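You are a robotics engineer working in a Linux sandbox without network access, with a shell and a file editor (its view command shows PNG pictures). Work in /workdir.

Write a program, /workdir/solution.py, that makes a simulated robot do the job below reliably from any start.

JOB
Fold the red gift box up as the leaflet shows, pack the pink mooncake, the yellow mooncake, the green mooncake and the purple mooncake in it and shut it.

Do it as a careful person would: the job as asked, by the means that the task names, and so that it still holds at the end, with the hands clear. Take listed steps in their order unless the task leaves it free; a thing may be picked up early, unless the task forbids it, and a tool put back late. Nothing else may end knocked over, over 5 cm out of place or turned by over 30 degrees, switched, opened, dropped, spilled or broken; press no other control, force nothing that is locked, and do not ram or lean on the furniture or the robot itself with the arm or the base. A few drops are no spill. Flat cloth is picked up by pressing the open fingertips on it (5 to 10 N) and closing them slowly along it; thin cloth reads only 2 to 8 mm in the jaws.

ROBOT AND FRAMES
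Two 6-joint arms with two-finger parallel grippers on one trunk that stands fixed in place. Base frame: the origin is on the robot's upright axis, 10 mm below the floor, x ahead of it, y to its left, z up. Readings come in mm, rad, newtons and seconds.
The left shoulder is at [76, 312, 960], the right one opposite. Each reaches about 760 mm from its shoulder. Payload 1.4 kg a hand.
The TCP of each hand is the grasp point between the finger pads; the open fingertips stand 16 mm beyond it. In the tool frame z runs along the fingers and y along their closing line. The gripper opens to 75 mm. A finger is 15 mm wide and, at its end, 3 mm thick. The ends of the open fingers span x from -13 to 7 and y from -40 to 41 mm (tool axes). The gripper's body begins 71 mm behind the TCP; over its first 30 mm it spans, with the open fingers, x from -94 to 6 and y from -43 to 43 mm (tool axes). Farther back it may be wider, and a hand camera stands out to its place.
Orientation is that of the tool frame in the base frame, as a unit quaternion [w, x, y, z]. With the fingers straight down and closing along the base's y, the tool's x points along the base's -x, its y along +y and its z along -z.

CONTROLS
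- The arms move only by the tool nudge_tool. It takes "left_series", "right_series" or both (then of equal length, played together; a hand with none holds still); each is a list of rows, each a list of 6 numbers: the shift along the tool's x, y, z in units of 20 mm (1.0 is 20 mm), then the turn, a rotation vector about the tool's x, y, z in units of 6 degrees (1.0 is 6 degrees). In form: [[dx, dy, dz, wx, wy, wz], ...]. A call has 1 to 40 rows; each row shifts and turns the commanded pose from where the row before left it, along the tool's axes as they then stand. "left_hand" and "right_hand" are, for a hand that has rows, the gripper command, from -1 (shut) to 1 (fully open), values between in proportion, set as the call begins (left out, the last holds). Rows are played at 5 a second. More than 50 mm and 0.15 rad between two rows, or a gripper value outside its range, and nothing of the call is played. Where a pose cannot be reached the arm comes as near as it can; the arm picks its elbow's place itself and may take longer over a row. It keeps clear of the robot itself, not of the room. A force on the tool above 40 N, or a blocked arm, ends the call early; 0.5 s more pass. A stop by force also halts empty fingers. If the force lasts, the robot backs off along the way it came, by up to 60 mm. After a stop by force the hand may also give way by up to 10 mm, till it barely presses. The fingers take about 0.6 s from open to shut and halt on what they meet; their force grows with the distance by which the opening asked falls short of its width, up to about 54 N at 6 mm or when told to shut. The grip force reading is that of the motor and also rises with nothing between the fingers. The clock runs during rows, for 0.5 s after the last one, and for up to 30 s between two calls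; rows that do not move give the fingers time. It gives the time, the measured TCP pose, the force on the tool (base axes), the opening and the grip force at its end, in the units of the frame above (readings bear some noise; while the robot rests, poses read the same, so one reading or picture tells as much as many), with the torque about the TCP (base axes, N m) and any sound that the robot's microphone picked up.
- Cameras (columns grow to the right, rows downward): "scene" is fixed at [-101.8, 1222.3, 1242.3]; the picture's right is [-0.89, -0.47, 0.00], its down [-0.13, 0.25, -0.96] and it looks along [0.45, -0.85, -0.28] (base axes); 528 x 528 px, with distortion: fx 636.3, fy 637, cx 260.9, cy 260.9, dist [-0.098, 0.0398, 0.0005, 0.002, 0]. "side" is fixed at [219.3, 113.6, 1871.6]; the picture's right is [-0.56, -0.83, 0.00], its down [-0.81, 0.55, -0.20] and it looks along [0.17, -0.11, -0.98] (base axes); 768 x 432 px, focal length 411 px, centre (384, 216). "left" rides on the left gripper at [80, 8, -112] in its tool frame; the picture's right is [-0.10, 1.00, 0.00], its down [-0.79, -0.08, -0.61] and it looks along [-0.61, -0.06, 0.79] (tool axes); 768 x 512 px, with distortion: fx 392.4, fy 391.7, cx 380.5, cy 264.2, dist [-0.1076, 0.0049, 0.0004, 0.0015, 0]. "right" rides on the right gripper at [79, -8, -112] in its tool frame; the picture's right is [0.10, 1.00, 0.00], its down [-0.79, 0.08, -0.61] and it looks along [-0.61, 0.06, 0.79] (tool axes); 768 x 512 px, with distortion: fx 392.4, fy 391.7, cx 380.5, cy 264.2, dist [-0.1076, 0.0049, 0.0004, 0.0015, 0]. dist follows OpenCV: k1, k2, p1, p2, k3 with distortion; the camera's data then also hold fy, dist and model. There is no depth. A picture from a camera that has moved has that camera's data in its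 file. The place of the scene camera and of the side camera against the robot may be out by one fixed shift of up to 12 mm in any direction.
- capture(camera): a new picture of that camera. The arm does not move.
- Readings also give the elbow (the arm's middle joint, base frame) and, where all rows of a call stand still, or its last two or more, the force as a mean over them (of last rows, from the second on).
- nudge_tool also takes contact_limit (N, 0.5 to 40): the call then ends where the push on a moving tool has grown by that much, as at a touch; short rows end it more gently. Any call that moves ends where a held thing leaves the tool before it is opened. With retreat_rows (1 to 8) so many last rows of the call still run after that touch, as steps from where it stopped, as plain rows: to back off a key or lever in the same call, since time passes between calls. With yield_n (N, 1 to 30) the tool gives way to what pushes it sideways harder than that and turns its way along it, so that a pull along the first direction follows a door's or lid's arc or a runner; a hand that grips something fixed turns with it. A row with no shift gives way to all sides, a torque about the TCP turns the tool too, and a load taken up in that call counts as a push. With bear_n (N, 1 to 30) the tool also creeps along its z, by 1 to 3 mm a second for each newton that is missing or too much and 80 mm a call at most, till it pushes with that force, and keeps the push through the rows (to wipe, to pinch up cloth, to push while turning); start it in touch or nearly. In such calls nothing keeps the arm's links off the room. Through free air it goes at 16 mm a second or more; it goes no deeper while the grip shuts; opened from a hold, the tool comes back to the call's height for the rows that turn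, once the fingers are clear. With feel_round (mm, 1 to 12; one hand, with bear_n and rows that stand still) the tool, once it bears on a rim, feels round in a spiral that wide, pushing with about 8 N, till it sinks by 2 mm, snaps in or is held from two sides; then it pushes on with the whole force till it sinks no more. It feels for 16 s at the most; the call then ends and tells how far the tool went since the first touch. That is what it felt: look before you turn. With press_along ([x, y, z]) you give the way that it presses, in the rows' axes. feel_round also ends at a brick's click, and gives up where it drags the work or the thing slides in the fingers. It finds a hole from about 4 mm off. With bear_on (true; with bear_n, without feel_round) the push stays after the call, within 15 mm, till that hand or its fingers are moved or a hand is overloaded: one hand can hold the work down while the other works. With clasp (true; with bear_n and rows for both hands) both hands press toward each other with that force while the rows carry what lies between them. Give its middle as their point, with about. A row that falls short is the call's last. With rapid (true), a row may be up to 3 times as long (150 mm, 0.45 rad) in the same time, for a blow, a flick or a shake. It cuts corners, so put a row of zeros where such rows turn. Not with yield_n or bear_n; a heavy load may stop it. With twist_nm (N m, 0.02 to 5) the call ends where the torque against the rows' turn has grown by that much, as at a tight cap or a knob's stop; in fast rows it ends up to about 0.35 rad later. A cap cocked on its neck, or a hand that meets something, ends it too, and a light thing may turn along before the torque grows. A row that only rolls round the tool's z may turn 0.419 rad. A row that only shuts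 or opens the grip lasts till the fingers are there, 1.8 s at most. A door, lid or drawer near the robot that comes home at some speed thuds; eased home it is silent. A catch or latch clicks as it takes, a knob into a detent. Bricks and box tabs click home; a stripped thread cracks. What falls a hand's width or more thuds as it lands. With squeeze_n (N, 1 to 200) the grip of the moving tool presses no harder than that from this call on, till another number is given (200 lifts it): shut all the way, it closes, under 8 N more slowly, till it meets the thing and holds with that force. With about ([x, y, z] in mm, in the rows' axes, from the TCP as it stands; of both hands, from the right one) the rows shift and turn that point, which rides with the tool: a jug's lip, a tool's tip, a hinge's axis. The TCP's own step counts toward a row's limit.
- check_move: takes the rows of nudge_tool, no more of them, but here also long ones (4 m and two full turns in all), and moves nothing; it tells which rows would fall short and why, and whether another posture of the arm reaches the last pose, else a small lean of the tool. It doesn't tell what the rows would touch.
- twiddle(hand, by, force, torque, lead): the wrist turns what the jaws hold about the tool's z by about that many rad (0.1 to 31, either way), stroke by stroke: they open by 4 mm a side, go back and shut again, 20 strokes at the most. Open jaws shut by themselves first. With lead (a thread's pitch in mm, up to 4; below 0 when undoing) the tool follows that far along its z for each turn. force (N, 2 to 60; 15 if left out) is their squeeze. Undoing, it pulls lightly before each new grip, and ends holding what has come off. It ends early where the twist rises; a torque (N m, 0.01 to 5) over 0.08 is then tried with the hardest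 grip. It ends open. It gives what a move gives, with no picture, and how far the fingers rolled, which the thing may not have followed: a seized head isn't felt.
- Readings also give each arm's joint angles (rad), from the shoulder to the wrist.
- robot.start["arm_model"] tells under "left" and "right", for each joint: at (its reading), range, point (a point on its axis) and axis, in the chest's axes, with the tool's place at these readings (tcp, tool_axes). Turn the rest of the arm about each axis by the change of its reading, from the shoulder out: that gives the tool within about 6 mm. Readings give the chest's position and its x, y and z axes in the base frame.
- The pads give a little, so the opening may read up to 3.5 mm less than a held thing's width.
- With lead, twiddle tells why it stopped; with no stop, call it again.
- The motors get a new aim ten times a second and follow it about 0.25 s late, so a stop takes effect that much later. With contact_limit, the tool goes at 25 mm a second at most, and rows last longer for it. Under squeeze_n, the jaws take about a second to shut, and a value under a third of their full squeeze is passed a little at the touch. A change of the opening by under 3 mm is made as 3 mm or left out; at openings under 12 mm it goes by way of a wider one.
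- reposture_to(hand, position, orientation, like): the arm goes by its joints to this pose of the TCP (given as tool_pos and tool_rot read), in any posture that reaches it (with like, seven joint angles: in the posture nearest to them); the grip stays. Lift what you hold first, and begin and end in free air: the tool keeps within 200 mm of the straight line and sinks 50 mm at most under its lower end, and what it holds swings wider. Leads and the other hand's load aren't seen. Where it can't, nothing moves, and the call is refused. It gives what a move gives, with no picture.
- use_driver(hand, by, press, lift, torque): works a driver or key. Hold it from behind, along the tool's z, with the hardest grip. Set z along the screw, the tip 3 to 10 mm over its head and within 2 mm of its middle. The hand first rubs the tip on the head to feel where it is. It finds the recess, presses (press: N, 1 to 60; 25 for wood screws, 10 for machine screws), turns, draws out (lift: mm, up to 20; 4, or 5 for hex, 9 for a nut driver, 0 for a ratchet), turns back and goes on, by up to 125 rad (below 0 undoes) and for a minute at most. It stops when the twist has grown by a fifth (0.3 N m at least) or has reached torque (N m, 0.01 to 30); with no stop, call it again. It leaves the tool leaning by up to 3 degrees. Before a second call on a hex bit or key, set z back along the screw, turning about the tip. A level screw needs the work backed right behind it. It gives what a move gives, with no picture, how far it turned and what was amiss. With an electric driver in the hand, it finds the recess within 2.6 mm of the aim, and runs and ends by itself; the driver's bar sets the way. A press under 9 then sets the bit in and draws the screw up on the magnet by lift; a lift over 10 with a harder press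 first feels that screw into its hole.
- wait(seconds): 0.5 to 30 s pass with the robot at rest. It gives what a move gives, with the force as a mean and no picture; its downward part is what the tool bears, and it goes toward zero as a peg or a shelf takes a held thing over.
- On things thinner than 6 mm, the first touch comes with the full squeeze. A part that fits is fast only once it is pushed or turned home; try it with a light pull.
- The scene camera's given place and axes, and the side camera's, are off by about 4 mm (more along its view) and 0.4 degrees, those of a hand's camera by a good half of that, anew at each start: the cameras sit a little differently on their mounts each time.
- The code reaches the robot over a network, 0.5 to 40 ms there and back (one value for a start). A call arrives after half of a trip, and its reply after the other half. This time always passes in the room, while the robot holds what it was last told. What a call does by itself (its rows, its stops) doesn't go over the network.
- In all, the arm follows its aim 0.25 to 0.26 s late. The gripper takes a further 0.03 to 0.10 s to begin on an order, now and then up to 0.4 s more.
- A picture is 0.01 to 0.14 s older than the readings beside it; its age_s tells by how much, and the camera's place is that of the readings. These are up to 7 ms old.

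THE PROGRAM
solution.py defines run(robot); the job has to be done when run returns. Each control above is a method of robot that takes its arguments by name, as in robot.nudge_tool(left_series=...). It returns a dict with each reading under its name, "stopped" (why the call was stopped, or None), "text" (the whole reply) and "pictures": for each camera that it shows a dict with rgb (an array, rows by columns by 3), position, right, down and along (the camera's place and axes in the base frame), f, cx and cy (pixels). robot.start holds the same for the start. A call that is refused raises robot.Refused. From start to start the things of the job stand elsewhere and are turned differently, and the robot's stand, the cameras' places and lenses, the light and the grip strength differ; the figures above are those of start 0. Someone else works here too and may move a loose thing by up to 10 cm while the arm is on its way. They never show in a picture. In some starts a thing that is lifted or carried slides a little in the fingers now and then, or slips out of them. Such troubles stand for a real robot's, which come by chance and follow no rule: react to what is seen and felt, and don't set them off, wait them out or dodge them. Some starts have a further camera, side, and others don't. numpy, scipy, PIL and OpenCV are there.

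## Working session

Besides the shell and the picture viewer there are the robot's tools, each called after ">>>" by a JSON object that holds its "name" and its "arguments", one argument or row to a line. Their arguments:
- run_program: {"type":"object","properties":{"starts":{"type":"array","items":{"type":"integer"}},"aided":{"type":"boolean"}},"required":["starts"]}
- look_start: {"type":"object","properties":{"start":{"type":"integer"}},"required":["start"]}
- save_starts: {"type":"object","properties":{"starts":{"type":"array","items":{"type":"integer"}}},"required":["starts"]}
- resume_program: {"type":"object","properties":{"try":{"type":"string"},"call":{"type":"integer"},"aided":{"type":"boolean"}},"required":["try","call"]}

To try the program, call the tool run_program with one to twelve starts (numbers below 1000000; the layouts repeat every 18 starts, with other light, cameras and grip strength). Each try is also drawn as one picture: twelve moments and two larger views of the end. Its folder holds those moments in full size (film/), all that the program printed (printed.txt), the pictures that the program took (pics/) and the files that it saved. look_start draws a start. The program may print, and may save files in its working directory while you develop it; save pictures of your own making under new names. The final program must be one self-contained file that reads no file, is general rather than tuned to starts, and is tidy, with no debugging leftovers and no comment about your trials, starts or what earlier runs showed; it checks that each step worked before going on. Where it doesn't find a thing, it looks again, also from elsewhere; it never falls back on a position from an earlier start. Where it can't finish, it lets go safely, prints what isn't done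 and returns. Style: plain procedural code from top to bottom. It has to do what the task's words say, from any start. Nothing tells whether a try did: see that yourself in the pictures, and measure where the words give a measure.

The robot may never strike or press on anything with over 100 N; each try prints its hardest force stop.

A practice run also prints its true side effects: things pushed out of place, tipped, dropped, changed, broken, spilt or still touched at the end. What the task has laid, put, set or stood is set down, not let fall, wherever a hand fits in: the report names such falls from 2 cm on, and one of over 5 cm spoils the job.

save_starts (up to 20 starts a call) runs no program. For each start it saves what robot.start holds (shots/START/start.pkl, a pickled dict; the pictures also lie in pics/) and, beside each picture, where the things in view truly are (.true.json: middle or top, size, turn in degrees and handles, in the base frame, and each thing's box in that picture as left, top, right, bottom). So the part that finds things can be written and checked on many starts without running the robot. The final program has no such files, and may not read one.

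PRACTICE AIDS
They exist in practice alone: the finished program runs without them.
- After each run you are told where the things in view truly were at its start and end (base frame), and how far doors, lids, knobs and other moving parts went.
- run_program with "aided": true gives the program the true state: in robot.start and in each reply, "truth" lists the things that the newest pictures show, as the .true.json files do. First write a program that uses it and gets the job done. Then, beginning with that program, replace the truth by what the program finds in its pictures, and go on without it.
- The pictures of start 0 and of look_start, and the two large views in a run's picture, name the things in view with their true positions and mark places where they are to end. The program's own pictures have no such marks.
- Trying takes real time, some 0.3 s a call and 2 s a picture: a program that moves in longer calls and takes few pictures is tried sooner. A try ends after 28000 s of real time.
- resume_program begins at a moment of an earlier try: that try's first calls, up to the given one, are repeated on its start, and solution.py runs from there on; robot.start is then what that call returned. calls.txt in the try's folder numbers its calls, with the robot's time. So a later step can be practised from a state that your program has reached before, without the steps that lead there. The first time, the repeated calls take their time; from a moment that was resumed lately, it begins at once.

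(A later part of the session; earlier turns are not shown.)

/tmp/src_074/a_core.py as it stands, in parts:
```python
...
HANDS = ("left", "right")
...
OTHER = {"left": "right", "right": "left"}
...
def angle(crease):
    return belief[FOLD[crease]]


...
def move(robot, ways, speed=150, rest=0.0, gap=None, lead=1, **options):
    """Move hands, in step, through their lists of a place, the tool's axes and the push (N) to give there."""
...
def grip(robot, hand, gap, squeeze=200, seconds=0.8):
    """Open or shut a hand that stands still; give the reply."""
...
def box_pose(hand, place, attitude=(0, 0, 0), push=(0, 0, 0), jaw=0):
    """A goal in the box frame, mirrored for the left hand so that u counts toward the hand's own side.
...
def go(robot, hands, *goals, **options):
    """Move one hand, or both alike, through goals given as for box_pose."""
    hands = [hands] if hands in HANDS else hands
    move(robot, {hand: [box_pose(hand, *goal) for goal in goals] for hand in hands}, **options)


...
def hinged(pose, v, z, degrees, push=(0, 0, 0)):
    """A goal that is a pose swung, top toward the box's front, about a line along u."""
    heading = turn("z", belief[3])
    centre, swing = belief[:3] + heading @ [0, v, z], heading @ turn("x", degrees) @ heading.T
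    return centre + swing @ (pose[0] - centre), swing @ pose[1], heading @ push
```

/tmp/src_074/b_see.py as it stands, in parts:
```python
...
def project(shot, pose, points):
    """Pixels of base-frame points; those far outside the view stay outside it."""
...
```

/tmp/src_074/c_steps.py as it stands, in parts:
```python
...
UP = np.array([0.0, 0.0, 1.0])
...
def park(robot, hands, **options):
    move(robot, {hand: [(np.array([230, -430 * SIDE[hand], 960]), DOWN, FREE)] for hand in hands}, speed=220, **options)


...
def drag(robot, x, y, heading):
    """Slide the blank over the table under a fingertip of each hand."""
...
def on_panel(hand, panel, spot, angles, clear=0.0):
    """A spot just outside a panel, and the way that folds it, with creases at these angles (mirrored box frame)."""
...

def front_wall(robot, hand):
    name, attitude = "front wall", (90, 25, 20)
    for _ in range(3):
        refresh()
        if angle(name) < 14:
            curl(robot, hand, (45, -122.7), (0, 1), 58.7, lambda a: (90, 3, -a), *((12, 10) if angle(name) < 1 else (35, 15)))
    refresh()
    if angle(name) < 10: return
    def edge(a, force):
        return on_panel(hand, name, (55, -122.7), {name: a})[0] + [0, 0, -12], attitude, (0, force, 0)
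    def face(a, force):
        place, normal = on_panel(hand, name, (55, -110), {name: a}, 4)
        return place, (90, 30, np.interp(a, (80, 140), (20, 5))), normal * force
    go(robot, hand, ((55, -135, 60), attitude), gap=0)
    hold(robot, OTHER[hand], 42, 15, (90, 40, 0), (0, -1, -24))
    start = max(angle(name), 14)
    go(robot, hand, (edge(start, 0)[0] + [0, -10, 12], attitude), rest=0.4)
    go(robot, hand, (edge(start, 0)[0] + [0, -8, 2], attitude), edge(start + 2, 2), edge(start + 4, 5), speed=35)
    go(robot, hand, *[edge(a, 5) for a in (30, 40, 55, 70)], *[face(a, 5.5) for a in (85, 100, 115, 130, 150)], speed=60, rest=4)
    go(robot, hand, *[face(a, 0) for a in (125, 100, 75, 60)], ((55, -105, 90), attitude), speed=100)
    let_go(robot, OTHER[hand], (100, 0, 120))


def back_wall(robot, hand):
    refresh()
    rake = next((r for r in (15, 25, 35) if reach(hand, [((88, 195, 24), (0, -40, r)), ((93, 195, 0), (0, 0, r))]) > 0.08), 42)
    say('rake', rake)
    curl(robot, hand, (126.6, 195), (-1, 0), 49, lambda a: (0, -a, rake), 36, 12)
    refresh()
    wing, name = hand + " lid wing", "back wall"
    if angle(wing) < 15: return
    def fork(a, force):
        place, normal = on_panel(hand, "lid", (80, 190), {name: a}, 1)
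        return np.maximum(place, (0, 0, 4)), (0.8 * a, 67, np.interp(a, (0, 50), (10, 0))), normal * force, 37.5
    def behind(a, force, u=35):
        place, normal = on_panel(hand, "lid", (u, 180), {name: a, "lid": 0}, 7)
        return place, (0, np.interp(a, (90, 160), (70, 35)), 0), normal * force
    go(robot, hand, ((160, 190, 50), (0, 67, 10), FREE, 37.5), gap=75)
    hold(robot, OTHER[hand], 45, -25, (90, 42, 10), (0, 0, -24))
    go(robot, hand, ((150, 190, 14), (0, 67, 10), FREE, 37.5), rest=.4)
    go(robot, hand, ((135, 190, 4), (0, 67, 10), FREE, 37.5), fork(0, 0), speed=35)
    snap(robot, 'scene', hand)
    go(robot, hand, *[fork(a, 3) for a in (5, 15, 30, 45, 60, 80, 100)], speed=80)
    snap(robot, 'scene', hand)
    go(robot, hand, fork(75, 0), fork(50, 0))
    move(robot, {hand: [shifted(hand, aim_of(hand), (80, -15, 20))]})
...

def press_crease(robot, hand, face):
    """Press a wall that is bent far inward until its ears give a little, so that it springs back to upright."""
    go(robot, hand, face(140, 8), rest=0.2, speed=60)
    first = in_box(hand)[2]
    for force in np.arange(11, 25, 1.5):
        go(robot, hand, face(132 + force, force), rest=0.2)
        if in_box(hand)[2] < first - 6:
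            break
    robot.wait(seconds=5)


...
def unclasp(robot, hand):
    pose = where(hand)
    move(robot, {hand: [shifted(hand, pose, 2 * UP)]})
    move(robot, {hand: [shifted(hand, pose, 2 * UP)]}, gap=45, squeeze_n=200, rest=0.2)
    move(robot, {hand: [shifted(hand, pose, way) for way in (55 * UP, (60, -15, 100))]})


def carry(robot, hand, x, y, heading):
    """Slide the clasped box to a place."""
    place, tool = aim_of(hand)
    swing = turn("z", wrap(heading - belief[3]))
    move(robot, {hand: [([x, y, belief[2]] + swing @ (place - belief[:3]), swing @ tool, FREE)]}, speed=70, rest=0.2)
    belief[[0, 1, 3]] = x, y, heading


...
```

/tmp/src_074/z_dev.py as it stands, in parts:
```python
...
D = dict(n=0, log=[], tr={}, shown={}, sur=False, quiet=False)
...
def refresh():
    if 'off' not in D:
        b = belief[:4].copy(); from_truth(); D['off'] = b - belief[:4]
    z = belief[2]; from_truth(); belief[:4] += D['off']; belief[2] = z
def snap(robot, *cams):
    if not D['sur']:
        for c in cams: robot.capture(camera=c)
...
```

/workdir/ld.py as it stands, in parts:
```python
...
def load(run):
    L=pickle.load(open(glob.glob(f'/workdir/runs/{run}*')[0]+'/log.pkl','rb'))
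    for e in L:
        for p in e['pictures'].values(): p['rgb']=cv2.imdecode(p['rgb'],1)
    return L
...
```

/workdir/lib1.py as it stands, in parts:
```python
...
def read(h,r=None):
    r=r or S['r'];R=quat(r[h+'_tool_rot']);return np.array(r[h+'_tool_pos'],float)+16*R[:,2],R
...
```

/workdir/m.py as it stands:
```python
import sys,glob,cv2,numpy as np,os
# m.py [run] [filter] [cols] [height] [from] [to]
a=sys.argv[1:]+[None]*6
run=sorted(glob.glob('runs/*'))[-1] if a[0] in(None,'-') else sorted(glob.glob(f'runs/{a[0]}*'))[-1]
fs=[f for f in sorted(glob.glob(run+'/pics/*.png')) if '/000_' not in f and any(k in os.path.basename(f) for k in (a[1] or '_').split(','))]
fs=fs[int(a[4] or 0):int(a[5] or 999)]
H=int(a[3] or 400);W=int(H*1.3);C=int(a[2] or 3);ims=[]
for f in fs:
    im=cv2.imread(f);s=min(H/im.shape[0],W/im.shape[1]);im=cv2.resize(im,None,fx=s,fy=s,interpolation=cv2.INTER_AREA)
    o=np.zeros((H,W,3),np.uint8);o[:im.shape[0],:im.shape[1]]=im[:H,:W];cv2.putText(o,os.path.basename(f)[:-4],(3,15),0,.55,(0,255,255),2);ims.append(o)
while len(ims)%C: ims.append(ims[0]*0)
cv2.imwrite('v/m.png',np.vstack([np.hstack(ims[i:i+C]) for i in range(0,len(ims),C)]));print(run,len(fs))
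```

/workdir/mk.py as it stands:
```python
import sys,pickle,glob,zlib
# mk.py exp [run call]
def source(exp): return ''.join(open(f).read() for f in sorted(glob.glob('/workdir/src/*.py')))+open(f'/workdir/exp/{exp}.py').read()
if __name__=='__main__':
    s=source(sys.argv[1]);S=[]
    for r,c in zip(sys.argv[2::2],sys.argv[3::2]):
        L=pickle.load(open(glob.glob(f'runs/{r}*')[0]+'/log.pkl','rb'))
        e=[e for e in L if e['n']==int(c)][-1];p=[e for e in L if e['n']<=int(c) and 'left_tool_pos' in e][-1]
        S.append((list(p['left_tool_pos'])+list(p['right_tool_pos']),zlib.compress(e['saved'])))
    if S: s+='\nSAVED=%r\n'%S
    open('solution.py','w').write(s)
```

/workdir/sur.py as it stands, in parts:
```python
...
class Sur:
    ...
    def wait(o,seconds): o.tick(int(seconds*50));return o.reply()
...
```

View /workdir/v/a.png

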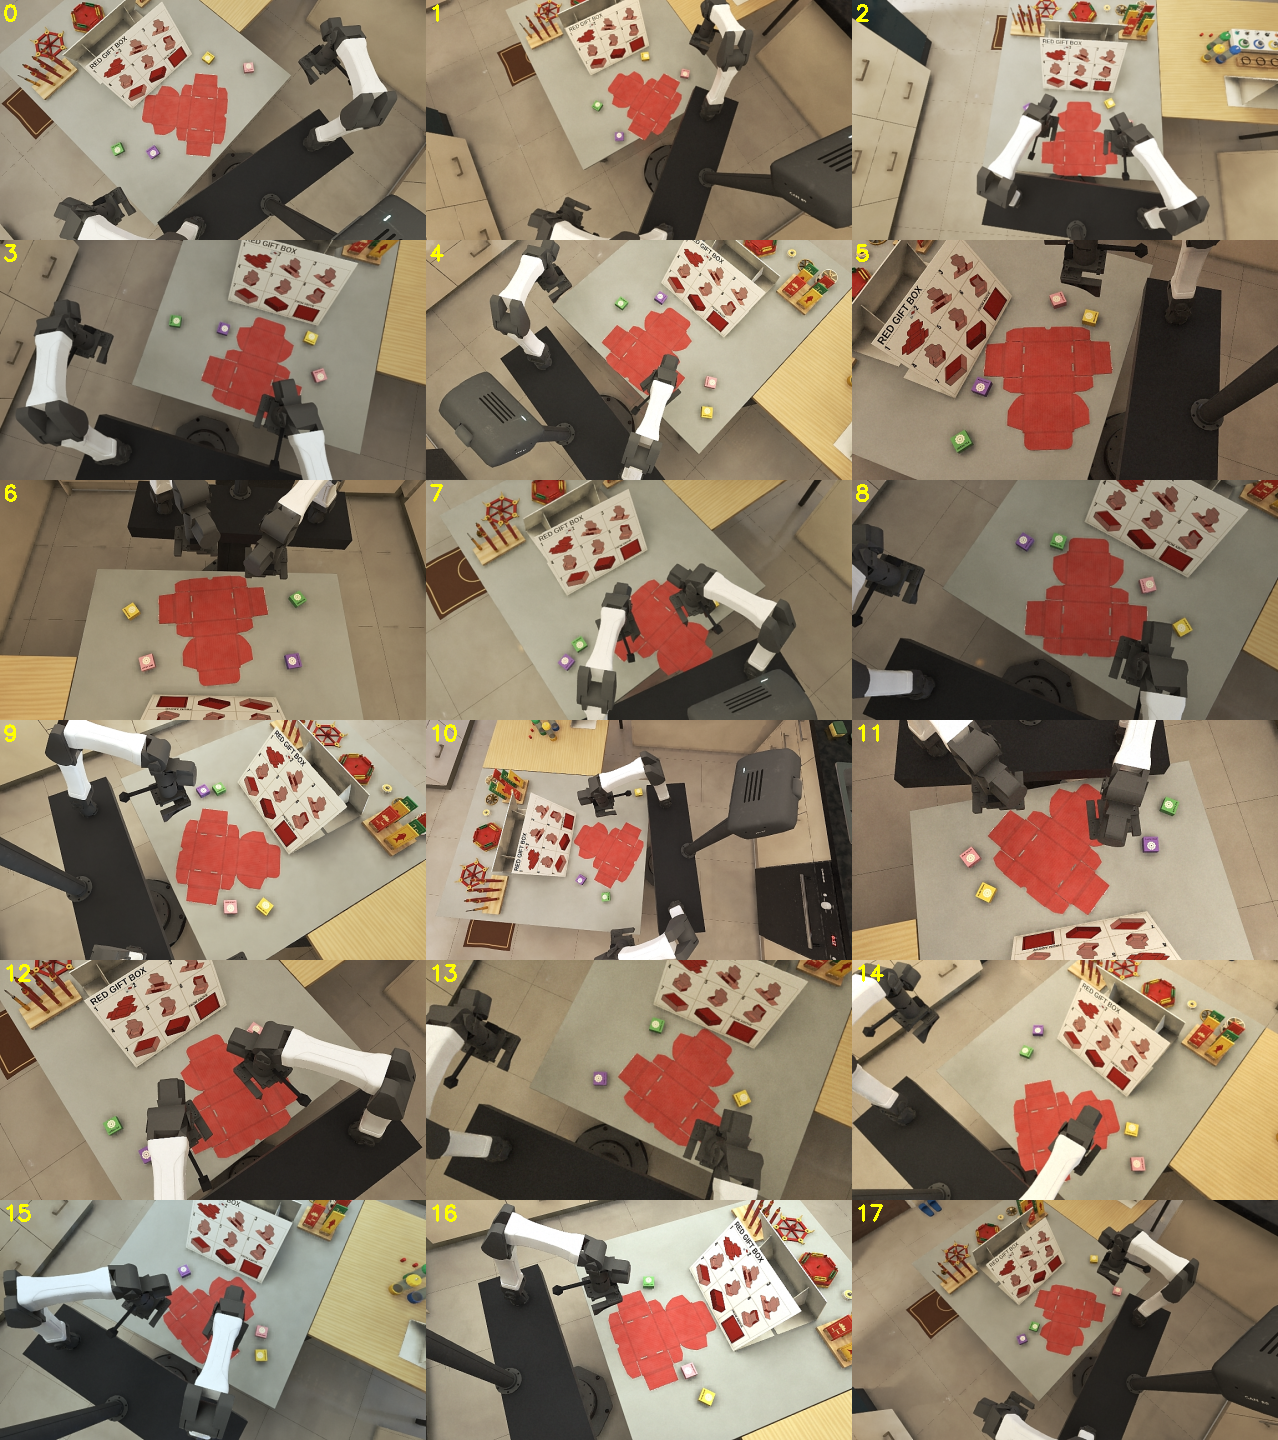

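View /workdir/v/b.png

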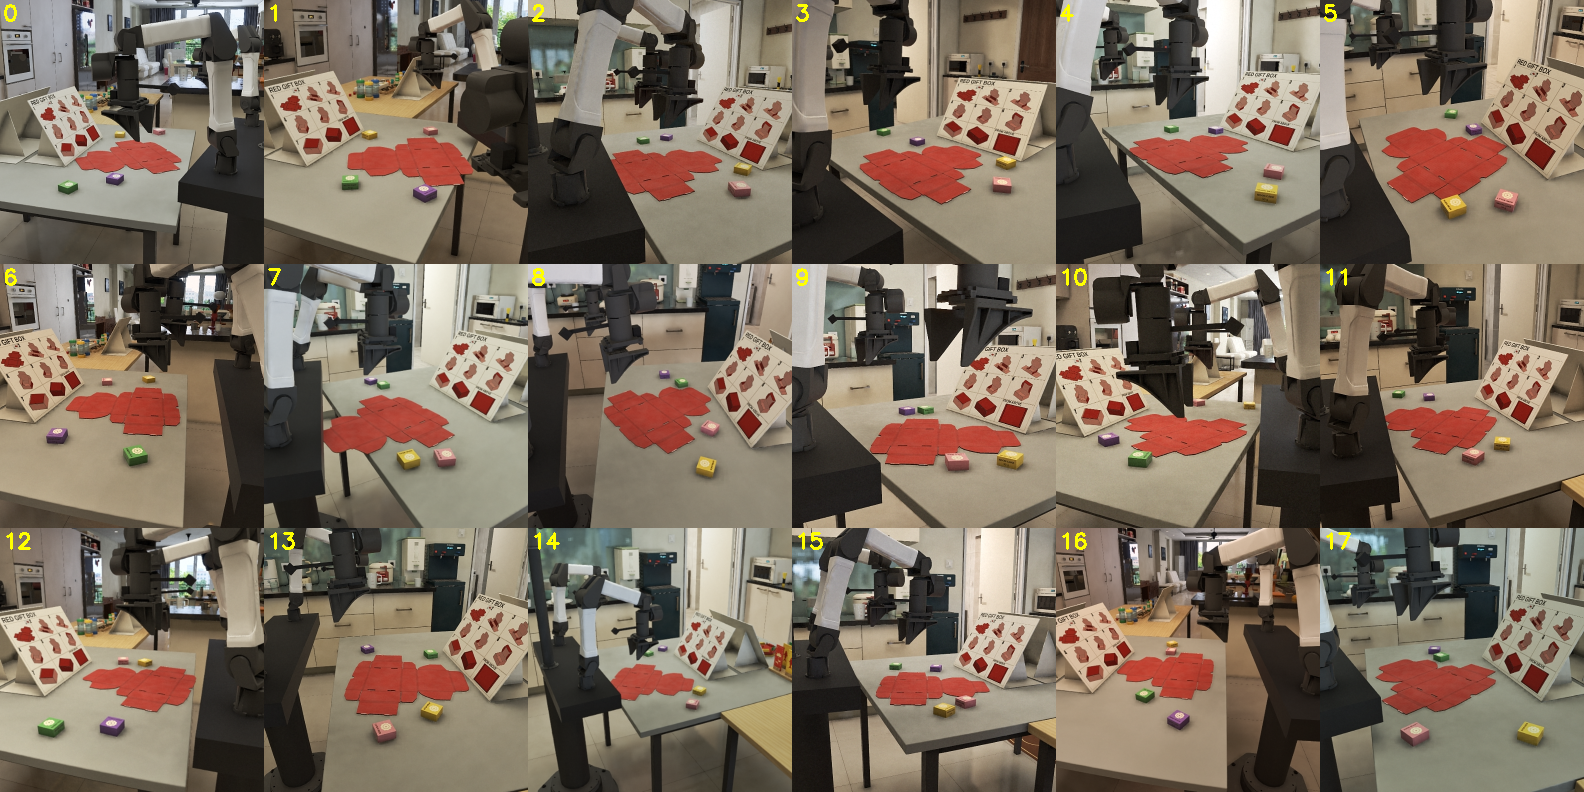

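```bash
cd /workdir && python3 - <<'E'
s=open('src/c_steps.py').read()
a=s.index('def front_wall');b=s.index('def back_wall')
s=s[:a]+s[b:]
a=s.index('    def behind(a, force, u=35)');b=s.index('    go(robot, hand, ((160, 190, 50)')
s=s[:a]+s[b:]
a=s.index('    refresh()\n    start = angle(name) - 6');b=s.index('def press_crease')
s=s[:a]+'''

def on_wall(hand, a, depth=30, push=(0, 0, 0)):
    """A goal with the front wall between the jaws when it stands at this angle."""
    return hinged(box_pose(hand, (35 + 0.3 * (30 - depth), -64, 60 - depth), (90, 36, 0)), -64, 0, 90 - a, push)


def front_wall(robot, hand):
    other, bend = OTHER[hand], angle("back wall")
    def on_lid(a, clear=2):
        return on_panel(other, "lid", (20, 160), {"back wall": a}, -clear)[0], (90, 22, 18)
    def rocked(a, floor, depth=30):
        return hinged(on_wall(hand, a, depth), 64, 0, -floor)
    go(robot, other, ((150, 60, 150), (80, 22, 18)), on_lid(bend, 25), gap=0)
    go(robot, other, *[on_lid(a) for a in np.linspace(bend, 2, 6)], speed=50)
    move(robot, {hand: [box_pose(hand, (150, -80, 230), (80, 40, 30)), rocked(0, bend, -30)]}, gap=60, rest=0.2)
    snap(robot, 'scene', hand)
    move(robot, {hand: [rocked(0, bend)]}, speed=70)
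    grip(robot, hand, 0, 40, 1.4)
    go(robot, other, ((30, 155, 30), (90, 22, 18)), ((200, 130, 110), (80, 30, 15)), ((260, 60, 200), (40, 30, 15)))
    move(robot, {hand: [rocked(90 * t, bend * (1 - t)) for t in np.linspace(0.2, 1, 5)]}, speed=70)
    snap(robot, 'scene')
    move(robot, {hand: [on_wall(hand, a, 30, -4 * UP) for a in (110, 130)]}, speed=70, rest=3)
    move(robot, {hand: [on_wall(hand, a, 30, -2 * UP) for a in (110, 90)]}, speed=70)


'''+s[b:]
open('src/c_steps.py','w').write(s)
E
cat > exp/h2.py <<'E'
def main(robot):
    refresh(); D['split']=['front_wall']
    drag(robot,345,0,-90)
    park(robot,['left'])
    back_wall(robot,'right')
    go(robot,'left',((260,-60,220),(40,30,15)))
    refresh()
    front_wall(robot,'left')
    carry(robot,'left',400,0,-90)
    unclasp(robot,'left')
    robot.wait(seconds=5)
    snap(robot,'scene')
E
python3 mk.py h2 014_start2 39
```

```text
(no output)
```

>>> {"name": "resume_program", "arguments": {
  "try": "014_start2",
  "call": 39,
  "aided": true
}}

```text
start 2: the program ran to its end; ended at 168 s after 66 calls; force stops 0; side effects: none; picture: runs/075_start2/film.png
truly, at the start (base frame, mm): red gift box middle [308.0, 19.0, 747.0], turned -83.0 degrees; pink mooncake middle [507.0, -232.0, 758.0], turned -104.0 degrees; red gift box inside top [312.0, 19.0, 749.0], turned -83.0 degrees; yellow mooncake middle [612.0, -121.0, 758.0], turned -147.0 degrees; green mooncake middle [393.0, 332.0, 758.0], turned -173.0 degrees; purple mooncake middle [520.0, 343.0, 758.0], turned 131.0 degrees; red gift box right wall top middle [326.0, -130.0, 747.0], turned to 0.0 degrees (shut 90.0, open 0.0); red gift box right outer wall middle [322.0, -98.0, 747.0], turned to 0.0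 degrees (shut 90.0, open 0.0); red gift box right inner wall middle [330.0, -161.0, 747.0], turned to 0.0 degrees (shut 90.0, open 0.0); red gift box left inner wall middle [285.0, 199.0, 747.0], turned to 0.0 degrees (shut 90.0, open 0.0); red gift box left wall top middle [289.0, 168.0, 747.0], turned to 0.0 degrees (shut 90.0, open 0.0); red gift box right front ear middle [231.0, -105.0, 747.0], turned to -0.0 degrees (shut 90.0, open 0.0); red gift box left back ear middle [385.0, 143.0, 747.0], turned to 0.0 degrees (shut 90.0, open 0.0); red gift box left outer wall middle [293.0, 136.0, 747.0], turned to 0.0 degrees (shut 90.0, open 0.0); red gift box right back ear middle [413.0, -82.0, 747.0], turned to 0.0 degrees (shut 90.0, open 0.0); red gift box front wall middle [216.0, 7.0, 747.0], turned to 0.0 degrees (shut 90.0, open 0.0)
truly, at the end (base frame, mm): red gift box middle [403.0, -5.0, 747.0], turned -91.0 degrees; pink mooncake middle [507.0, -232.0, 758.0], turned -104.0 degrees; red gift box inside top [407.0, -5.0, 749.0], turned -91.0 degrees; yellow mooncake middle [615.0, -111.0, 758.0], turned -146.0 degrees; green mooncake middle [393.0, 332.0, 758.0], turned -173.0 degrees; purple mooncake middle [520.0, 343.0, 758.0], turned 131.0 degrees; red gift box left front ear middle [332.0, 110.0, 774.0], turned to 0.0 degrees (shut 90.0, open 0.0); red gift box front wall middle [330.0, -3.0, 774.0], turned to 70.7 degrees (shut 90.0, open 0.0); red gift box left outer wall middle [406.0, 113.0, 747.0], turned to 0.0 degrees (shut 90.0, open 0.0); red gift box left wall top middle [406.0, 145.0, 747.0], turned to 0.1 degrees (shut 90.0, open 0.0); red gift box left inner wall middle [407.0, 177.0, 747.0], turned to -0.0 degrees (shut 90.0, open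 0.0); red gift box left back ear middle [492.0, 107.0, 764.0], turned to 0.5 degrees (shut 90.0, open 0.0); red gift box right inner wall middle [400.0, -186.0, 748.0], turned to -0.0 degrees (shut 90.0, open 0.0); red gift box back wall middle [491.0, -7.0, 765.0], turned to 36.9 degrees (shut 90.0, open 0.0); red gift box right wall top middle [400.0, -155.0, 747.0], turned to 0.1 degrees (shut 90.0, open 0.0); red gift box right front ear middle [328.0, -117.0, 774.0], turned to 0.0 degrees (shut 90.0, open 0.0)
truly, parts that move: red gift box right wall top turns from 90 (shut) to 0 (open) degrees: 0 at the start, 0 to 0.1 on the way, 0.1 at the end; red gift box right outer wall turns from 90 (shut) to 0 (open) degrees: 0 at the start, 0 to 0.6 on the way, 0 at the end; red gift box right inner wall turns from 90 (shut) to 0 (open) degrees: 0 at the start, 0 to 0 on the way, -0 at the end; red gift box left inner wall turns from 90 (shut) to 0 (open) degrees: 0 at the start, 0 to 0 on the way, -0 at the end; red gift box left wall top turns from 90 (shut) to 0 (open) degrees: 0 at the start, 0 to 0.1 on the way, 0.1 at the end; red gift box right front ear turns from 90 (shut) to 0 (open) degrees: -0 at the start, -0 to -0 on the way, 0 at the end; red gift box left back ear turns from 90 (shut) to 0 (open) degrees: 0 at the start, 0 to 0.6 on the way, 0.5 at the end; red gift box left outer wall turns from 90 (shut) to 0 (open) degrees: 0 at the start, 0 to 1.4 on the way, 0 at the end
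```

```bash
cd /workdir && ./o - | sed -E 's/[GPY]M=[^ ]* //g'; python3 m.py - _ 3 330
```

```text
== runs/075_start2
40 drag l(108 7 16)e(1 -2 -2)F(0 1 2) r(108 -7 16)e(1 -3 -2)F(1 0 1) RGB=308,19,747/-83  
41 drag l(108 7 2)e(2 -3 0)F(-1 1 4) r(108 -7 2)e(1 -3 -1)F(-2 3 3)   
42 drag l(78 55 2)e(7 -14 -1)F(5 -6 15) r(134 14 2)e(2 -1 -1)F(-2 -4 12) RGB=336,-1,747/-86  
43 drag l(78 55 122)e(-4 8 1)F(0 0 -1) r(134 14 122)e(-2 9 2)F(0 0 0)   
rake 35
45 curl r(98 195 14)e(0 2 1)F(1 0 1)g67.8/0   
46 curl r(98 194 -1)e(1 1 3)F(0 0 1)g67.8/0   
47 curl r(99 195 1)e(2 -11 -11)F(-3 3 14)g67.6/0   
48 curl r(99 195 1)e(-1 -7 -8)F(-1 1 17)g67.6/0   
49 curl r(99 195 1)e(-1 -8 -8)F(1 1 17)g60.2/9   
50 curl r(95 195 4)e(1 -8 -9)F(4 -1 20)g60.2/10 RLW=4  
51 curl r(94 195 8)e(0 -8 -10)F(5 -1 21)g60.0/7 RLW=12  
52 curl r(93 195 12)e(-1 -7 -10)F(3 -2 20)g58.8/10 RLW=22  
53 curl r(91 195 15)e(-1 -6 -11)F(5 0 21)g58.0/6 RLW=29  
54 curl r(89 195 18)e(-2 -5 -11)F(4 0 20)g55.4/7 RLW=37  
55 curl r(86 195 20)e(5 -5 -14)F(6 1 20)g44.2/12   
56 curl r(86 195 20)e(8 -3 -9)F(1 1 8)g49.6/0 RLW=17  
57 let_go r(119 191 61)e(-2 2 0)F(-1 3 -1)g50.2/0   
58 back_wa r(145 190 85)e(1 -1 -5)F(-2 -4 2)   
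59 hold l(45 -25 15)e(2 -3 -2)F(1 -1 1)   
60 hold l(45 -25 1)e(-1 0 2)F(1 -1 7)   
61 hold l(44 -25 3)e(4 -7 -7)F(-4 2 18)   
62 back_wa r(135 190 49)e(-1 1 3)F(0 0 1)   
63 back_wa r(65 190 38)e(4 -1 -8)F(1 3 -2) BW=2 RLW=20  
66 back_wa r(77 6 131)e(0 -7 -3)F(1 4 -1) BW=101 L=6  
69 back_wa r(69 122 124)e(-1 2 -2)F(0 -2 -1) BW=52 L=2 RLW=19  
70 back_wa r(149 106 144)e(-1 5 1)F(-1 -4 0) BW=43  
71 let_go l(129 -33 55)e(-2 5 3)F(-1 1 -1)   
72 main l(260 -60 220)e(0 2 -3)F(-1 -3 -1)   
73 move r(150 60 150)e(-5 -4 0)F(0 2 0)   
74 move r(20 117 85)e(-1 -2 0)F(2 -2 0)   
75 move r(20 133 68)e(-2 -2 2)F(2 -4 0)   
76 move r(20 141 58)e(-2 -3 1)F(1 -2 0) BW=39 RGB=337,-2,750/-86t2  
77 move r(20 149 46)e(-2 -2 1)F(1 -3 1) RGB=339,-2,759/-86t10  
78 move r(20 154 34)e(-2 -3 1)F(1 -3 1) RGB=341,-1,767/-86t18  
79 move r(20 158 20)e(-2 -3 1)F(1 -4 1) RGB=345,-1,777/-86t27  
80 move r(20 160 7)e(-1 -4 0)F(2 -2 2) RGB=354,-1,789/-86t40  
81 move l(150 -80 230)e(1 -8 0)F(-1 1 1)g59.8/0   
82 move l(53 -98 146)e(2 -1 -5)F(1 1 2)g59.8/0   
85 front_w l(35 -54 105)e(6 -2 -7)F(2 -2 0)g59.8/0   
86 grip l (0, 40, 1.4) (33 -55 104) g2.4/52  
87 move r(30 155 30)e(-3 -1 -7)F(-2 2 -1)   
88 move r(200 130 110)e(1 1 -3)F(0 -2 -2)   
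89 move r(260 60 200)e(-1 3 0)F(0 0 -1)   
90 move l(35 -62 94)e(-5 8 12)F(1 0 -1)g2.4/52 FW=8  
91 move l(35 -67 80)e(-8 13 15)F(0 -1 2)g2.4/52 FW=24 RGB=356,-4,784/-85t33  
92 move l(35 -69 65)e(-7 12 10)F(0 -1 1)g2.4/52 FW=45 RGB=353,-4,772/-85t22  
93 move l(35 -68 48)e(-7 10 6)F(2 -2 1)g2.4/52 FW=66 RGB=349,-4,760/-86t11  
94 move l(35 -64 30)e(-6 11 5)F(1 -1 1)g2.4/52 FW=84 RGB=350,-4,749/-87t2  
96 move l(35 -53 27)e(-6 11 0)F(-1 -1 5)g2.4/52 FW=106  
97 move l(35 -43 21)e(-3 9 -2)F(0 -1 5)g2.4/52 FW=127 RGB=348,-1,747/-87  
98 move l(35 -53 27)e(3 -8 -1)F(0 1 1)g2.4/52 FW=112 RGB=329,3,748/-87t1  
99 move l(35 -64 30)e(2 -8 0)F(0 1 1)g2.4/52 FW=92  
100 carry l(33 2 30)e(-3 2 1)F(1 -2 1)g2.4/52 BW=37 FW=89 RGB=403,-4,748/-91t1  
101 unclasp l(33 -62 33)e(1 1 -2)F(0 0 -2)g2.4/51   
102 unclasp l(33 -62 33)e(0 1 -1)F(1 0 -2)g45.2/0 FW=71  
103 unclasp l(93 -77 131)e(-2 6 2)F(0 2 2)g45.2/0   
END t=0 BW=37 FW=71 RGB=403,-5,747/-91 RLW=18 YM=615,-111,758/-146
runs/075_start2 8
```

View /workdir/v/m.png

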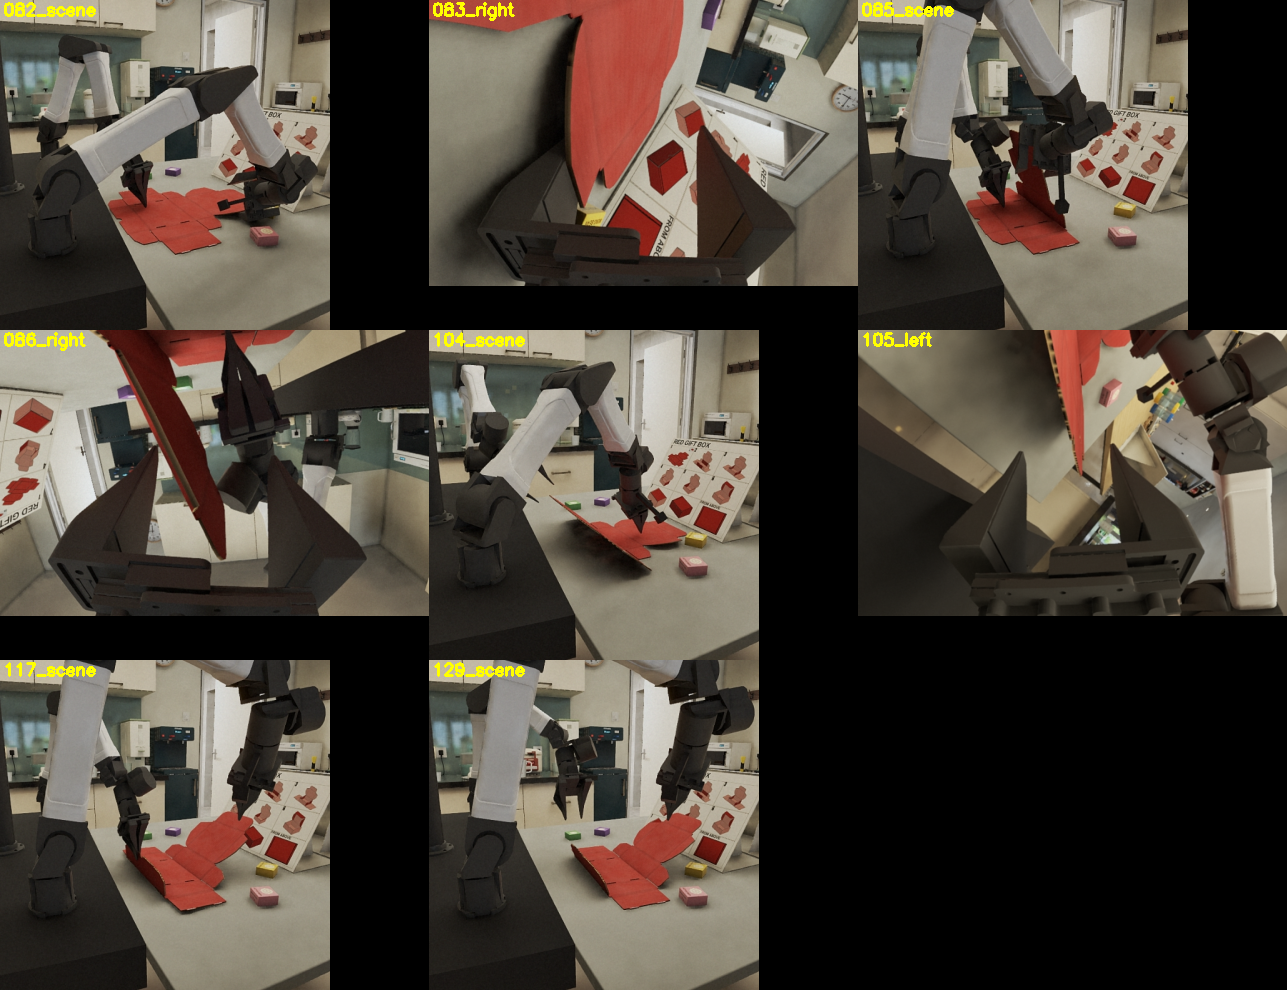

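```bash
cd /workdir && cat ld.py
sed -n 1,60p sur.py | cut -c1-170; cat sim.py
```

```text
import pickle,glob,sys,time
exec(''.join(open(f).read() for f in sorted(glob.glob('/workdir/src/*.py'))))
def load(run):
    L=pickle.load(open(glob.glob(f'/workdir/runs/{run}*')[0]+'/log.pkl','rb'))
    for e in L:
        for p in e['pictures'].values(): p['rgb']=cv2.imdecode(p['rgb'],1)
    return L
def restore(e):
    b,c,a,D['n'],D['tr'],nt=pickle.loads(e['saved']);belief[:]=b;covariance[:]=c;arms.update(a)
    if nt: notes.update(nt)
    if 'left_tool_pos' in e: take_readings(e)
"""Local stand-in for the robot, built from measured figures; only for roughing out motions."""
import numpy as np, mujoco, cv2
from scipy.spatial import ConvexHull
from scipy.spatial.transform import Rotation as Rot
import lib1 as K
H=('left','right')
def panels():
    P={'base':(None,None,None,[(-88,-64),(88,-64),(88,64),(-88,64)],0)}
    P['front wall']=('base',(0,-64),(0,-1),[(-86,-64),(86,-64),(86,-122.7),(-86,-122.7)],172)
    P['back wall']=('base',(0,64),(0,1),[(-86,64),(86,64),(86,122.7),(-86,122.7)],172)
    P['lid']=('back wall',(0,122.7),(0,1),[(-78,122.7),(78,122.7),(78,246.3),(-78,246.3)],156)
    P['tuck flap']=('lid',(0,246.3),(0,1),[(s*u,v) for s in(1,-1) for u,v in[(73,246.3),(73,280),(70,290),(62,297.5),(52,300.3)]],146)
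    for n,s in(('right ',1),('left ',-1)):
        m=lambda L,t=1:[(s*u,t*v) for u,v in L]
        P[n+'outer wall']=('base',(88.5*s,0),(s,0),m([(88.5,-64.5),(93,-66.3),(146.5,-66.3),(146.5,66.3),(93,66.3),(88.5,64.5)]),128)
        P[n+'wall top']=(n+'outer wall',(146.5*s,0),(s,0),m([(146.5,-61.8),(153,-61.8),(153,61.8),(146.5,61.8)]),124)
        P[n+'inner wall']=(n+'wall top',(153*s,0),(s,0),m([(153,-61.6),(209.5,-58.7),(209.5,58.7),(153,61.6)]),124)
        for e,t in(('front',-1),('back',1)):
            P[n+e+' ear']=(e+' wall',(85.2*s,0),(s,0),m([(85.2,68.2),(141.5,68.2),(145.7,72.5),(145.7,104.6),(120.7,118.4),(85.2,120.7)],t),53)
        P[n+'lid wing']=('lid',(77.5*s,0),(s,0),m([(77.5,125),(87,127.3),(97,134),(107,144.6),(117,159.7),(126.6,178.4),(126.6,224.3),(77.5,241.5)]),116)
    return P
PAN=panels()
def slab(L): return [(x,y,z) for z,x0,x1,t in L for x in(x0,x1) for y in(0,t)]
def box(x,y,z): return [(a,b,c) for a in x for b in y for c in z]
FING=[slab([(0,-5,6,2.5),(-16,-19,6,5)]),slab([(-16,-19,6,5),(-28,-32,6,8)]),slab([(-28,-32,6,8),(-38,-45,6,12)]),slab([(-38,-45,6,12),(-61,-95,6,22),(-70,-95,6,24)])]
BODY=[box((-95,6),(-45,45),(-71,-100)),box((-78,-10),(-34,34),(-100,-182)),box((70,102),(-16,16),(-126,-156)),box((-10,80),(-6,6),(-140,-155))]
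def f(a): return ' '.join('%.6g'%x for x in np.ravel(a))
class Refused(Exception): pass
class Sur:
    Refused=Refused
    def __init__(o,pose=(400,0,-90),z=740,seed=0,err=1.,cakes=(),mu=.48,fmu=1.,stiff=1.,ang={},edge=100):
        o.rng=g=np.random.default_rng(seed);o.z=z;me=[];o.film=[];o.hits={};o.every=0
        def mesh(v,**k):
            me.append(f'<mesh name="m{len(me)}" vertex="{f(np.array(v)/1000)}"/>');return f'<geom type="mesh" mesh="m{len(me)-1}" '+' '.join(f'{a}="{b}"' for a,b in k.ite
        def pan(n):
            p,a,d,poly,l=PAN[n];s=mesh([(u,v,w) for u,v in poly for w in(-1.25,1.25)],density=200,rgba='.75 .25 .2 1',name=n)+''.join(pan(c) for c in PAN if PAN[c][0]==n)
            if not p: return f'<body name="base" pos="{f([pose[0]/1e3,pose[1]/1e3,(z+1.3)/1e3])}" euler="0 0 {np.radians(pose[2])}"><freejoint name="free"/>{s}</body>'
            k=l/1e3*stiff*(.6 if 'top' in n or 'inner' in n else 1)
            return f'<body name="{n}"><joint name="{n}" pos="{f(np.r_[a,0]/1e3)}" axis="{d[1]} {-d[0]} 0" stiffness="{k}" damping="{k*.04}" armature="1e-5" range="-1.2 {1
        arms='';act='';eq=''
        for h in H:
            m=K.M[h];T=lambda v:np.array(v)@K.DOWN.T+m['p'];gk=dict(rgba='.15 .15 .15 1',friction=fmu,priority=1,contype=2 if h=='left' else 4,conaffinity=5 if h=='left' 
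            s=''.join(mesh(T(v),mass=.15 if i<2 else .03,name=f'{h} body{i}',**gk) for i,v in enumerate(BODY))
            for sg in(1,-1):
                s+=f'<body gravcomp="1"><joint name="{h}f{sg}" type="slide" axis="0 {sg} 0" range="0 .0375" damping="60" armature=".5"/>'+''.join(mesh(T(np.array(v)*[1,sg
            eq+=f'<joint joint1="{h}f1" joint2="{h}f-1" solref=".004 1"/>'
            for i in range(5,-1,-1):
                ge=f'<geom type="capsule" name="{h} link{i}" size=".032" fromto="{f(m["pt"][i]/1e3)} {f(m["pt"][i+1]/1e3)}" mass="{[.5,1,.8,.4,.3][i]}" rgba=".8 .8 .8 1" 
                s=f'<body gravcomp="1"><joint name="{h}{i}" pos="{f(m["pt"][i]/1e3)}" axis="{f(m["ax"][i])}" ref="{m["at"][i]}" damping="{[5,5,5,1.5,1.5,1.5][i]}" armatur
            arms+=s;act+=''.join(f'<position joint="{h}{i}" kp="{K.KP[i]}"/>' for i in range(6))+f'<position joint="{h}f1" kp="18000" forcerange="-108 108"/>'
        ck=''.join(f'<body name="{n} mooncake" pos="{f([x/1e3,y/1e3,(z+15)/1e3])}" euler="0 0 {np.radians(a)}"><freejoint/><geom name="{n}" type="box" size=".024 .024 .01
        o.m=m=mujoco.MjModel.from_xml_string(f'<mujoco><compiler angle="radian"/><option timestep=".002" integrator="implicitfast" cone="elliptic" impratio="10" noslip_it
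        o.d=d=mujoco.MjData(m);o.names=[n for n in PAN if n!='base'];o.cq=np.array([m.joint(n).qposadr[0] for n in o.names])
        o.cj=[m.joint(n).id for n in o.names];o.My=np.array([PAN[n][4]/1e3*stiff*(1.9 if PAN[n][2][1] else 1.2) for n in o.names])
        for n,a in ang.items():
            a=np.radians(np.ones(2)*a);i=m.joint(n).qposadr[0];d.qpos[i]=a[0];m.qpos_spring[i]=a[1]
        o.aq={h:[m.joint(f'{h}{i}').qposadr[0] for i in range(6)] for h in H};o.cmd={};o.grip={h:1 for h in H};o.off={h:g.normal(size=6)*[.002,.0015,.0015,.003,.004,.006]
        for i,h in enumerate(H):
            o.cmd[h]=(np.array([260,400-800*i,990.]),K.DOWN);q=K.ik(h,o.cmd[h][0]-[0,0,16],K.DOWN)[0];d.qpos[o.aq[h]]=q+o.off[h];o.qc[i]=np.r_[q+o.off[h],.0375]
            for sg in(1,-1): d.joint(f'{h}f{sg}').qpos=.0375
import sys,numpy as np,pickle,mujoco
from mk import source
import sur
def sim(exp,quiet=False,every=0,par={},**k):
    G={'__name__':'sol'};src=source(exp);open('/tmp/src.py','w').write(src);exec(compile(src,'/tmp/src.py','exec'),G);G.update(par)
    k={**G.get('SETUP',{}),**k};r=sur.Sur(**k);r.every=every
    G['D'].update(sur=True,quiet=quiet);G['belief'][20:]=0;G['covariance'][20:62,20:62]*=1e-4
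    for n in('PLAY','FLEX','SAG'): G[n][:]=0
    G['run'](r);return r,G
if __name__=='__main__':
    k=eval('dict(%s)'%(sys.argv[2] if len(sys.argv)>2 else ''));views=k.pop('views',((235,25),));sel=k.pop('sel',slice(-24,None));size=k.pop('size',290);fl=k.pop('fl',2.4)
    r,G=sim(sys.argv[1],**k);r.sheet('v/s.png',views,sel=r.film[sel],size=size,cols=1740//size,fl=fl)
```

>>> {"name": "save_starts", "arguments": {
  "starts": [18,19,20,21,22,23,24,25,26,27,28,29,30,31,32,33,34,35]
}}

```text
shots/18: start.pkl, pics/000_scene.true.json, pics/000_right.true.json, pics/000_left.true.json, pics/000_side.true.json
shots/19: start.pkl, pics/000_scene.true.json, pics/000_right.true.json, pics/000_left.true.json, pics/000_side.true.json
shots/20: start.pkl, pics/000_scene.true.json, pics/000_right.true.json, pics/000_left.true.json, pics/000_side.true.json
shots/21: start.pkl, pics/000_scene.true.json, pics/000_right.true.json, pics/000_left.true.json, pics/000_side.true.json
shots/22: start.pkl, pics/000_scene.true.json, pics/000_right.true.json, pics/000_left.true.json, pics/000_side.true.json
shots/23: start.pkl, pics/000_scene.true.json, pics/000_right.true.json, pics/000_left.true.json, pics/000_side.true.json
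shots/24: start.pkl, pics/000_scene.true.json, pics/000_right.true.json, pics/000_left.true.json, pics/000_side.true.json
shots/25: start.pkl, pics/000_scene.true.json, pics/000_right.true.json, pics/000_left.true.json, pics/000_side.true.json
shots/26: start.pkl, pics/000_scene.true.json, pics/000_right.true.json, pics/000_left.true.json, pics/000_side.true.json
shots/27: start.pkl, pics/000_scene.true.json, pics/000_right.true.json, pics/000_left.true.json, pics/000_side.true.json
shots/28: start.pkl, pics/000_scene.true.json, pics/000_right.true.json, pics/000_left.true.json, pics/000_side.true.json
shots/29: start.pkl, pics/000_scene.true.json, pics/000_right.true.json, pics/000_left.true.json, pics/000_side.true.json
shots/30: start.pkl, pics/000_scene.true.json, pics/000_right.true.json, pics/000_left.true.json, pics/000_side.true.json
shots/31: start.pkl, pics/000_scene.true.json, pics/000_right.true.json, pics/000_left.true.json, pics/000_side.true.json
shots/32: start.pkl, pics/000_scene.true.json, pics/000_right.true.json, pics/000_left.true.json, pics/000_side.true.json
shots/33: start.pkl, pics/000_scene.true.json, pics/000_right.true.json, pics/000_left.true.json, pics/000_side.true.json
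shots/34: start.pkl, pics/000_scene.true.json, pics/000_right.true.json, pics/000_left.true.json, pics/000_side.true.json
shots/35: start.pkl, pics/000_scene.true.json, pics/000_right.true.json, pics/000_left.true.json, pics/000_side.true.json
```

```bash
cd /workdir && cat > t.py <<'E'
from ld import *
import os
T=pickle.load(open('truth18.pkl','rb'))
rows=[]
for k in range(0,36):
    S=pickle.load(open(f'shots/{k}/start.pkl','rb'));t=T[k%18];t={x['name']:x for x in t} if isinstance(t,list) else t
    if k>=18: print(k,list(S['pictures']),S['pictures']['scene']['position'],S['pictures']['scene']['rgb'].shape,S['pictures']['left']['rgb'].shape, S['left_tool_pos'],S['chest position'] if 'chest position' in S else '')
    for c,p in S['pictures'].items():
        pose=(np.array(p['position']),np.array([p['right'],p['down'],p['along']]).T)
        for n in('pink','yellow','green','purple'):
            x,y=project(p,pose,np.array(t[n+' mooncake']['centre']))
            h,w=p['rgb'].shape[:2]
            if 10<x<w-10 and 10<y<h-10:
                s=2*50*p['f']/np.linalg.norm(pose[0]-t[n+' mooncake']['centre'])*(1.5 if c in HANDS else 1)
                rows.append((n,c,cv2.resize(cv2.getRectSubPix(p['rgb'],(int(s),int(s)),(x,y)),(80,80))))
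out=[]
for n in('pink','yellow','green','purple'):
    for cs in(('scene',),('side',),HANDS):
        r=[x[2] for x in rows if x[0]==n and x[1] in cs and x[2].mean()>95][-18:];r+=[r[0]*0]*(18-len(r));out.append(np.hstack(r))
cv2.imwrite('v/a.png',np.vstack(out)[...,::-1])
E
python3 t.py
```

```text
18 ['scene', 'right', 'left', 'side'] [  -2.5  794.6 1117.7] (528, 528, 3) (512, 768, 3) [251.4, 103.7, 1013.7] [0.1, -0.1, 960.2]
19 ['scene', 'right', 'left', 'side'] [ 604.8 1096.  1153.6] (528, 528, 3) (512, 768, 3) [315.4, 346.2, 957.8] [0.1, 0.0, 959.8]
20 ['scene', 'right', 'left', 'side'] [ 167.2 -706.4 1096.5] (528, 528, 3) (512, 768, 3) [294.8, 556.0, 949.7] [0.0, 0.2, 960.1]
21 ['scene', 'right', 'left', 'side'] [ 397.6 -873.5 1060.1] (528, 528, 3) (512, 768, 3) [281.6, 429.4, 958.0] [-0.1, -0.1, 960.0]
22 ['scene', 'right', 'left', 'side'] [  -0.2 -698.2 1063.2] (528, 528, 3) (512, 768, 3) [338.4, 203.6, 982.4] [-0.1, -0.0, 960.0]
23 ['scene', 'right', 'left', 'side'] [ -58.1 -674.9 1186. ] (528, 528, 3) (512, 768, 3) [371.6, 452.3, 948.5] [-0.0, -0.1, 960.0]
24 ['scene', 'right', 'left', 'side'] [ 229.2 -873.  1111. ] (528, 528, 3) (512, 768, 3) [266.9, 48.0, 959.3] [0.1, 0.1, 960.0]
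25 ['scene', 'right', 'left', 'side'] [   54.6 -1625.8  1224.4] (528, 528, 3) (512, 768, 3) [263.8, 69.1, 1005.4] [-0.1, -0.1, 959.9]
26 ['scene', 'right', 'left', 'side'] [   10.4 -1097.8  1270.2] (528, 528, 3) (512, 768, 3) [354.0, 484.6, 951.5] [0.1, 0.1, 959.9]
27 ['scene', 'right', 'left', 'side'] [ -77.6 -686.3 1307.7] (528, 528, 3) (512, 768, 3) [269.1, 454.1, 985.7] [-0.1, 0.1, 960.0]
28 ['scene', 'right', 'left', 'side'] [  50.8 1060.3 1337.2] (528, 528, 3) (512, 768, 3) [268.1, 45.1, 1003.1] [-0.1, 0.3, 959.9]
29 ['scene', 'right', 'left', 'side'] [  -7.2  857.5 1099.6] (528, 528, 3) (512, 768, 3) [330.3, 217.5, 946.6] [0.1, -0.2, 960.1]
30 ['scene', 'right', 'left', 'side'] [    3.8 -1599.7  1358.3] (528, 528, 3) (512, 768, 3) [357.0, 168.9, 956.1] [0.0, -0.1, 960.0]
31 ['scene', 'right', 'left', 'side'] [  120.6 -1212.9  1176.9] (528, 528, 3) (512, 768, 3) [303.3, 388.2, 947.2] [-0.0, -0.1, 959.9]
32 ['scene', 'right', 'left', 'side'] [ 203.2 -900.5 1174.2] (528, 528, 3) (512, 768, 3) [369.1, 460.7, 945.0] [0.1, 0.0, 960.1]
33 ['scene', 'right', 'left', 'side'] [ 103.7 -820.5 1189.1] (528, 528, 3) (512, 768, 3) [319.8, 101.8, 951.4] [-0.1, 0.1, 960.1]
34 ['scene', 'right', 'left', 'side'] [ 238.2  845.7 1132.5] (528, 528, 3) (512, 768, 3) [354.5, 167.9, 956.7] [0.0, -0.0, 960.1]
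35 ['scene', 'right', 'left', 'side'] [ -325.4 -1148.4  1336.8] (528, 528, 3) (512, 768, 3) [315.7, 346.5, 957.0] [0.1, -0.0, 960.0]
```

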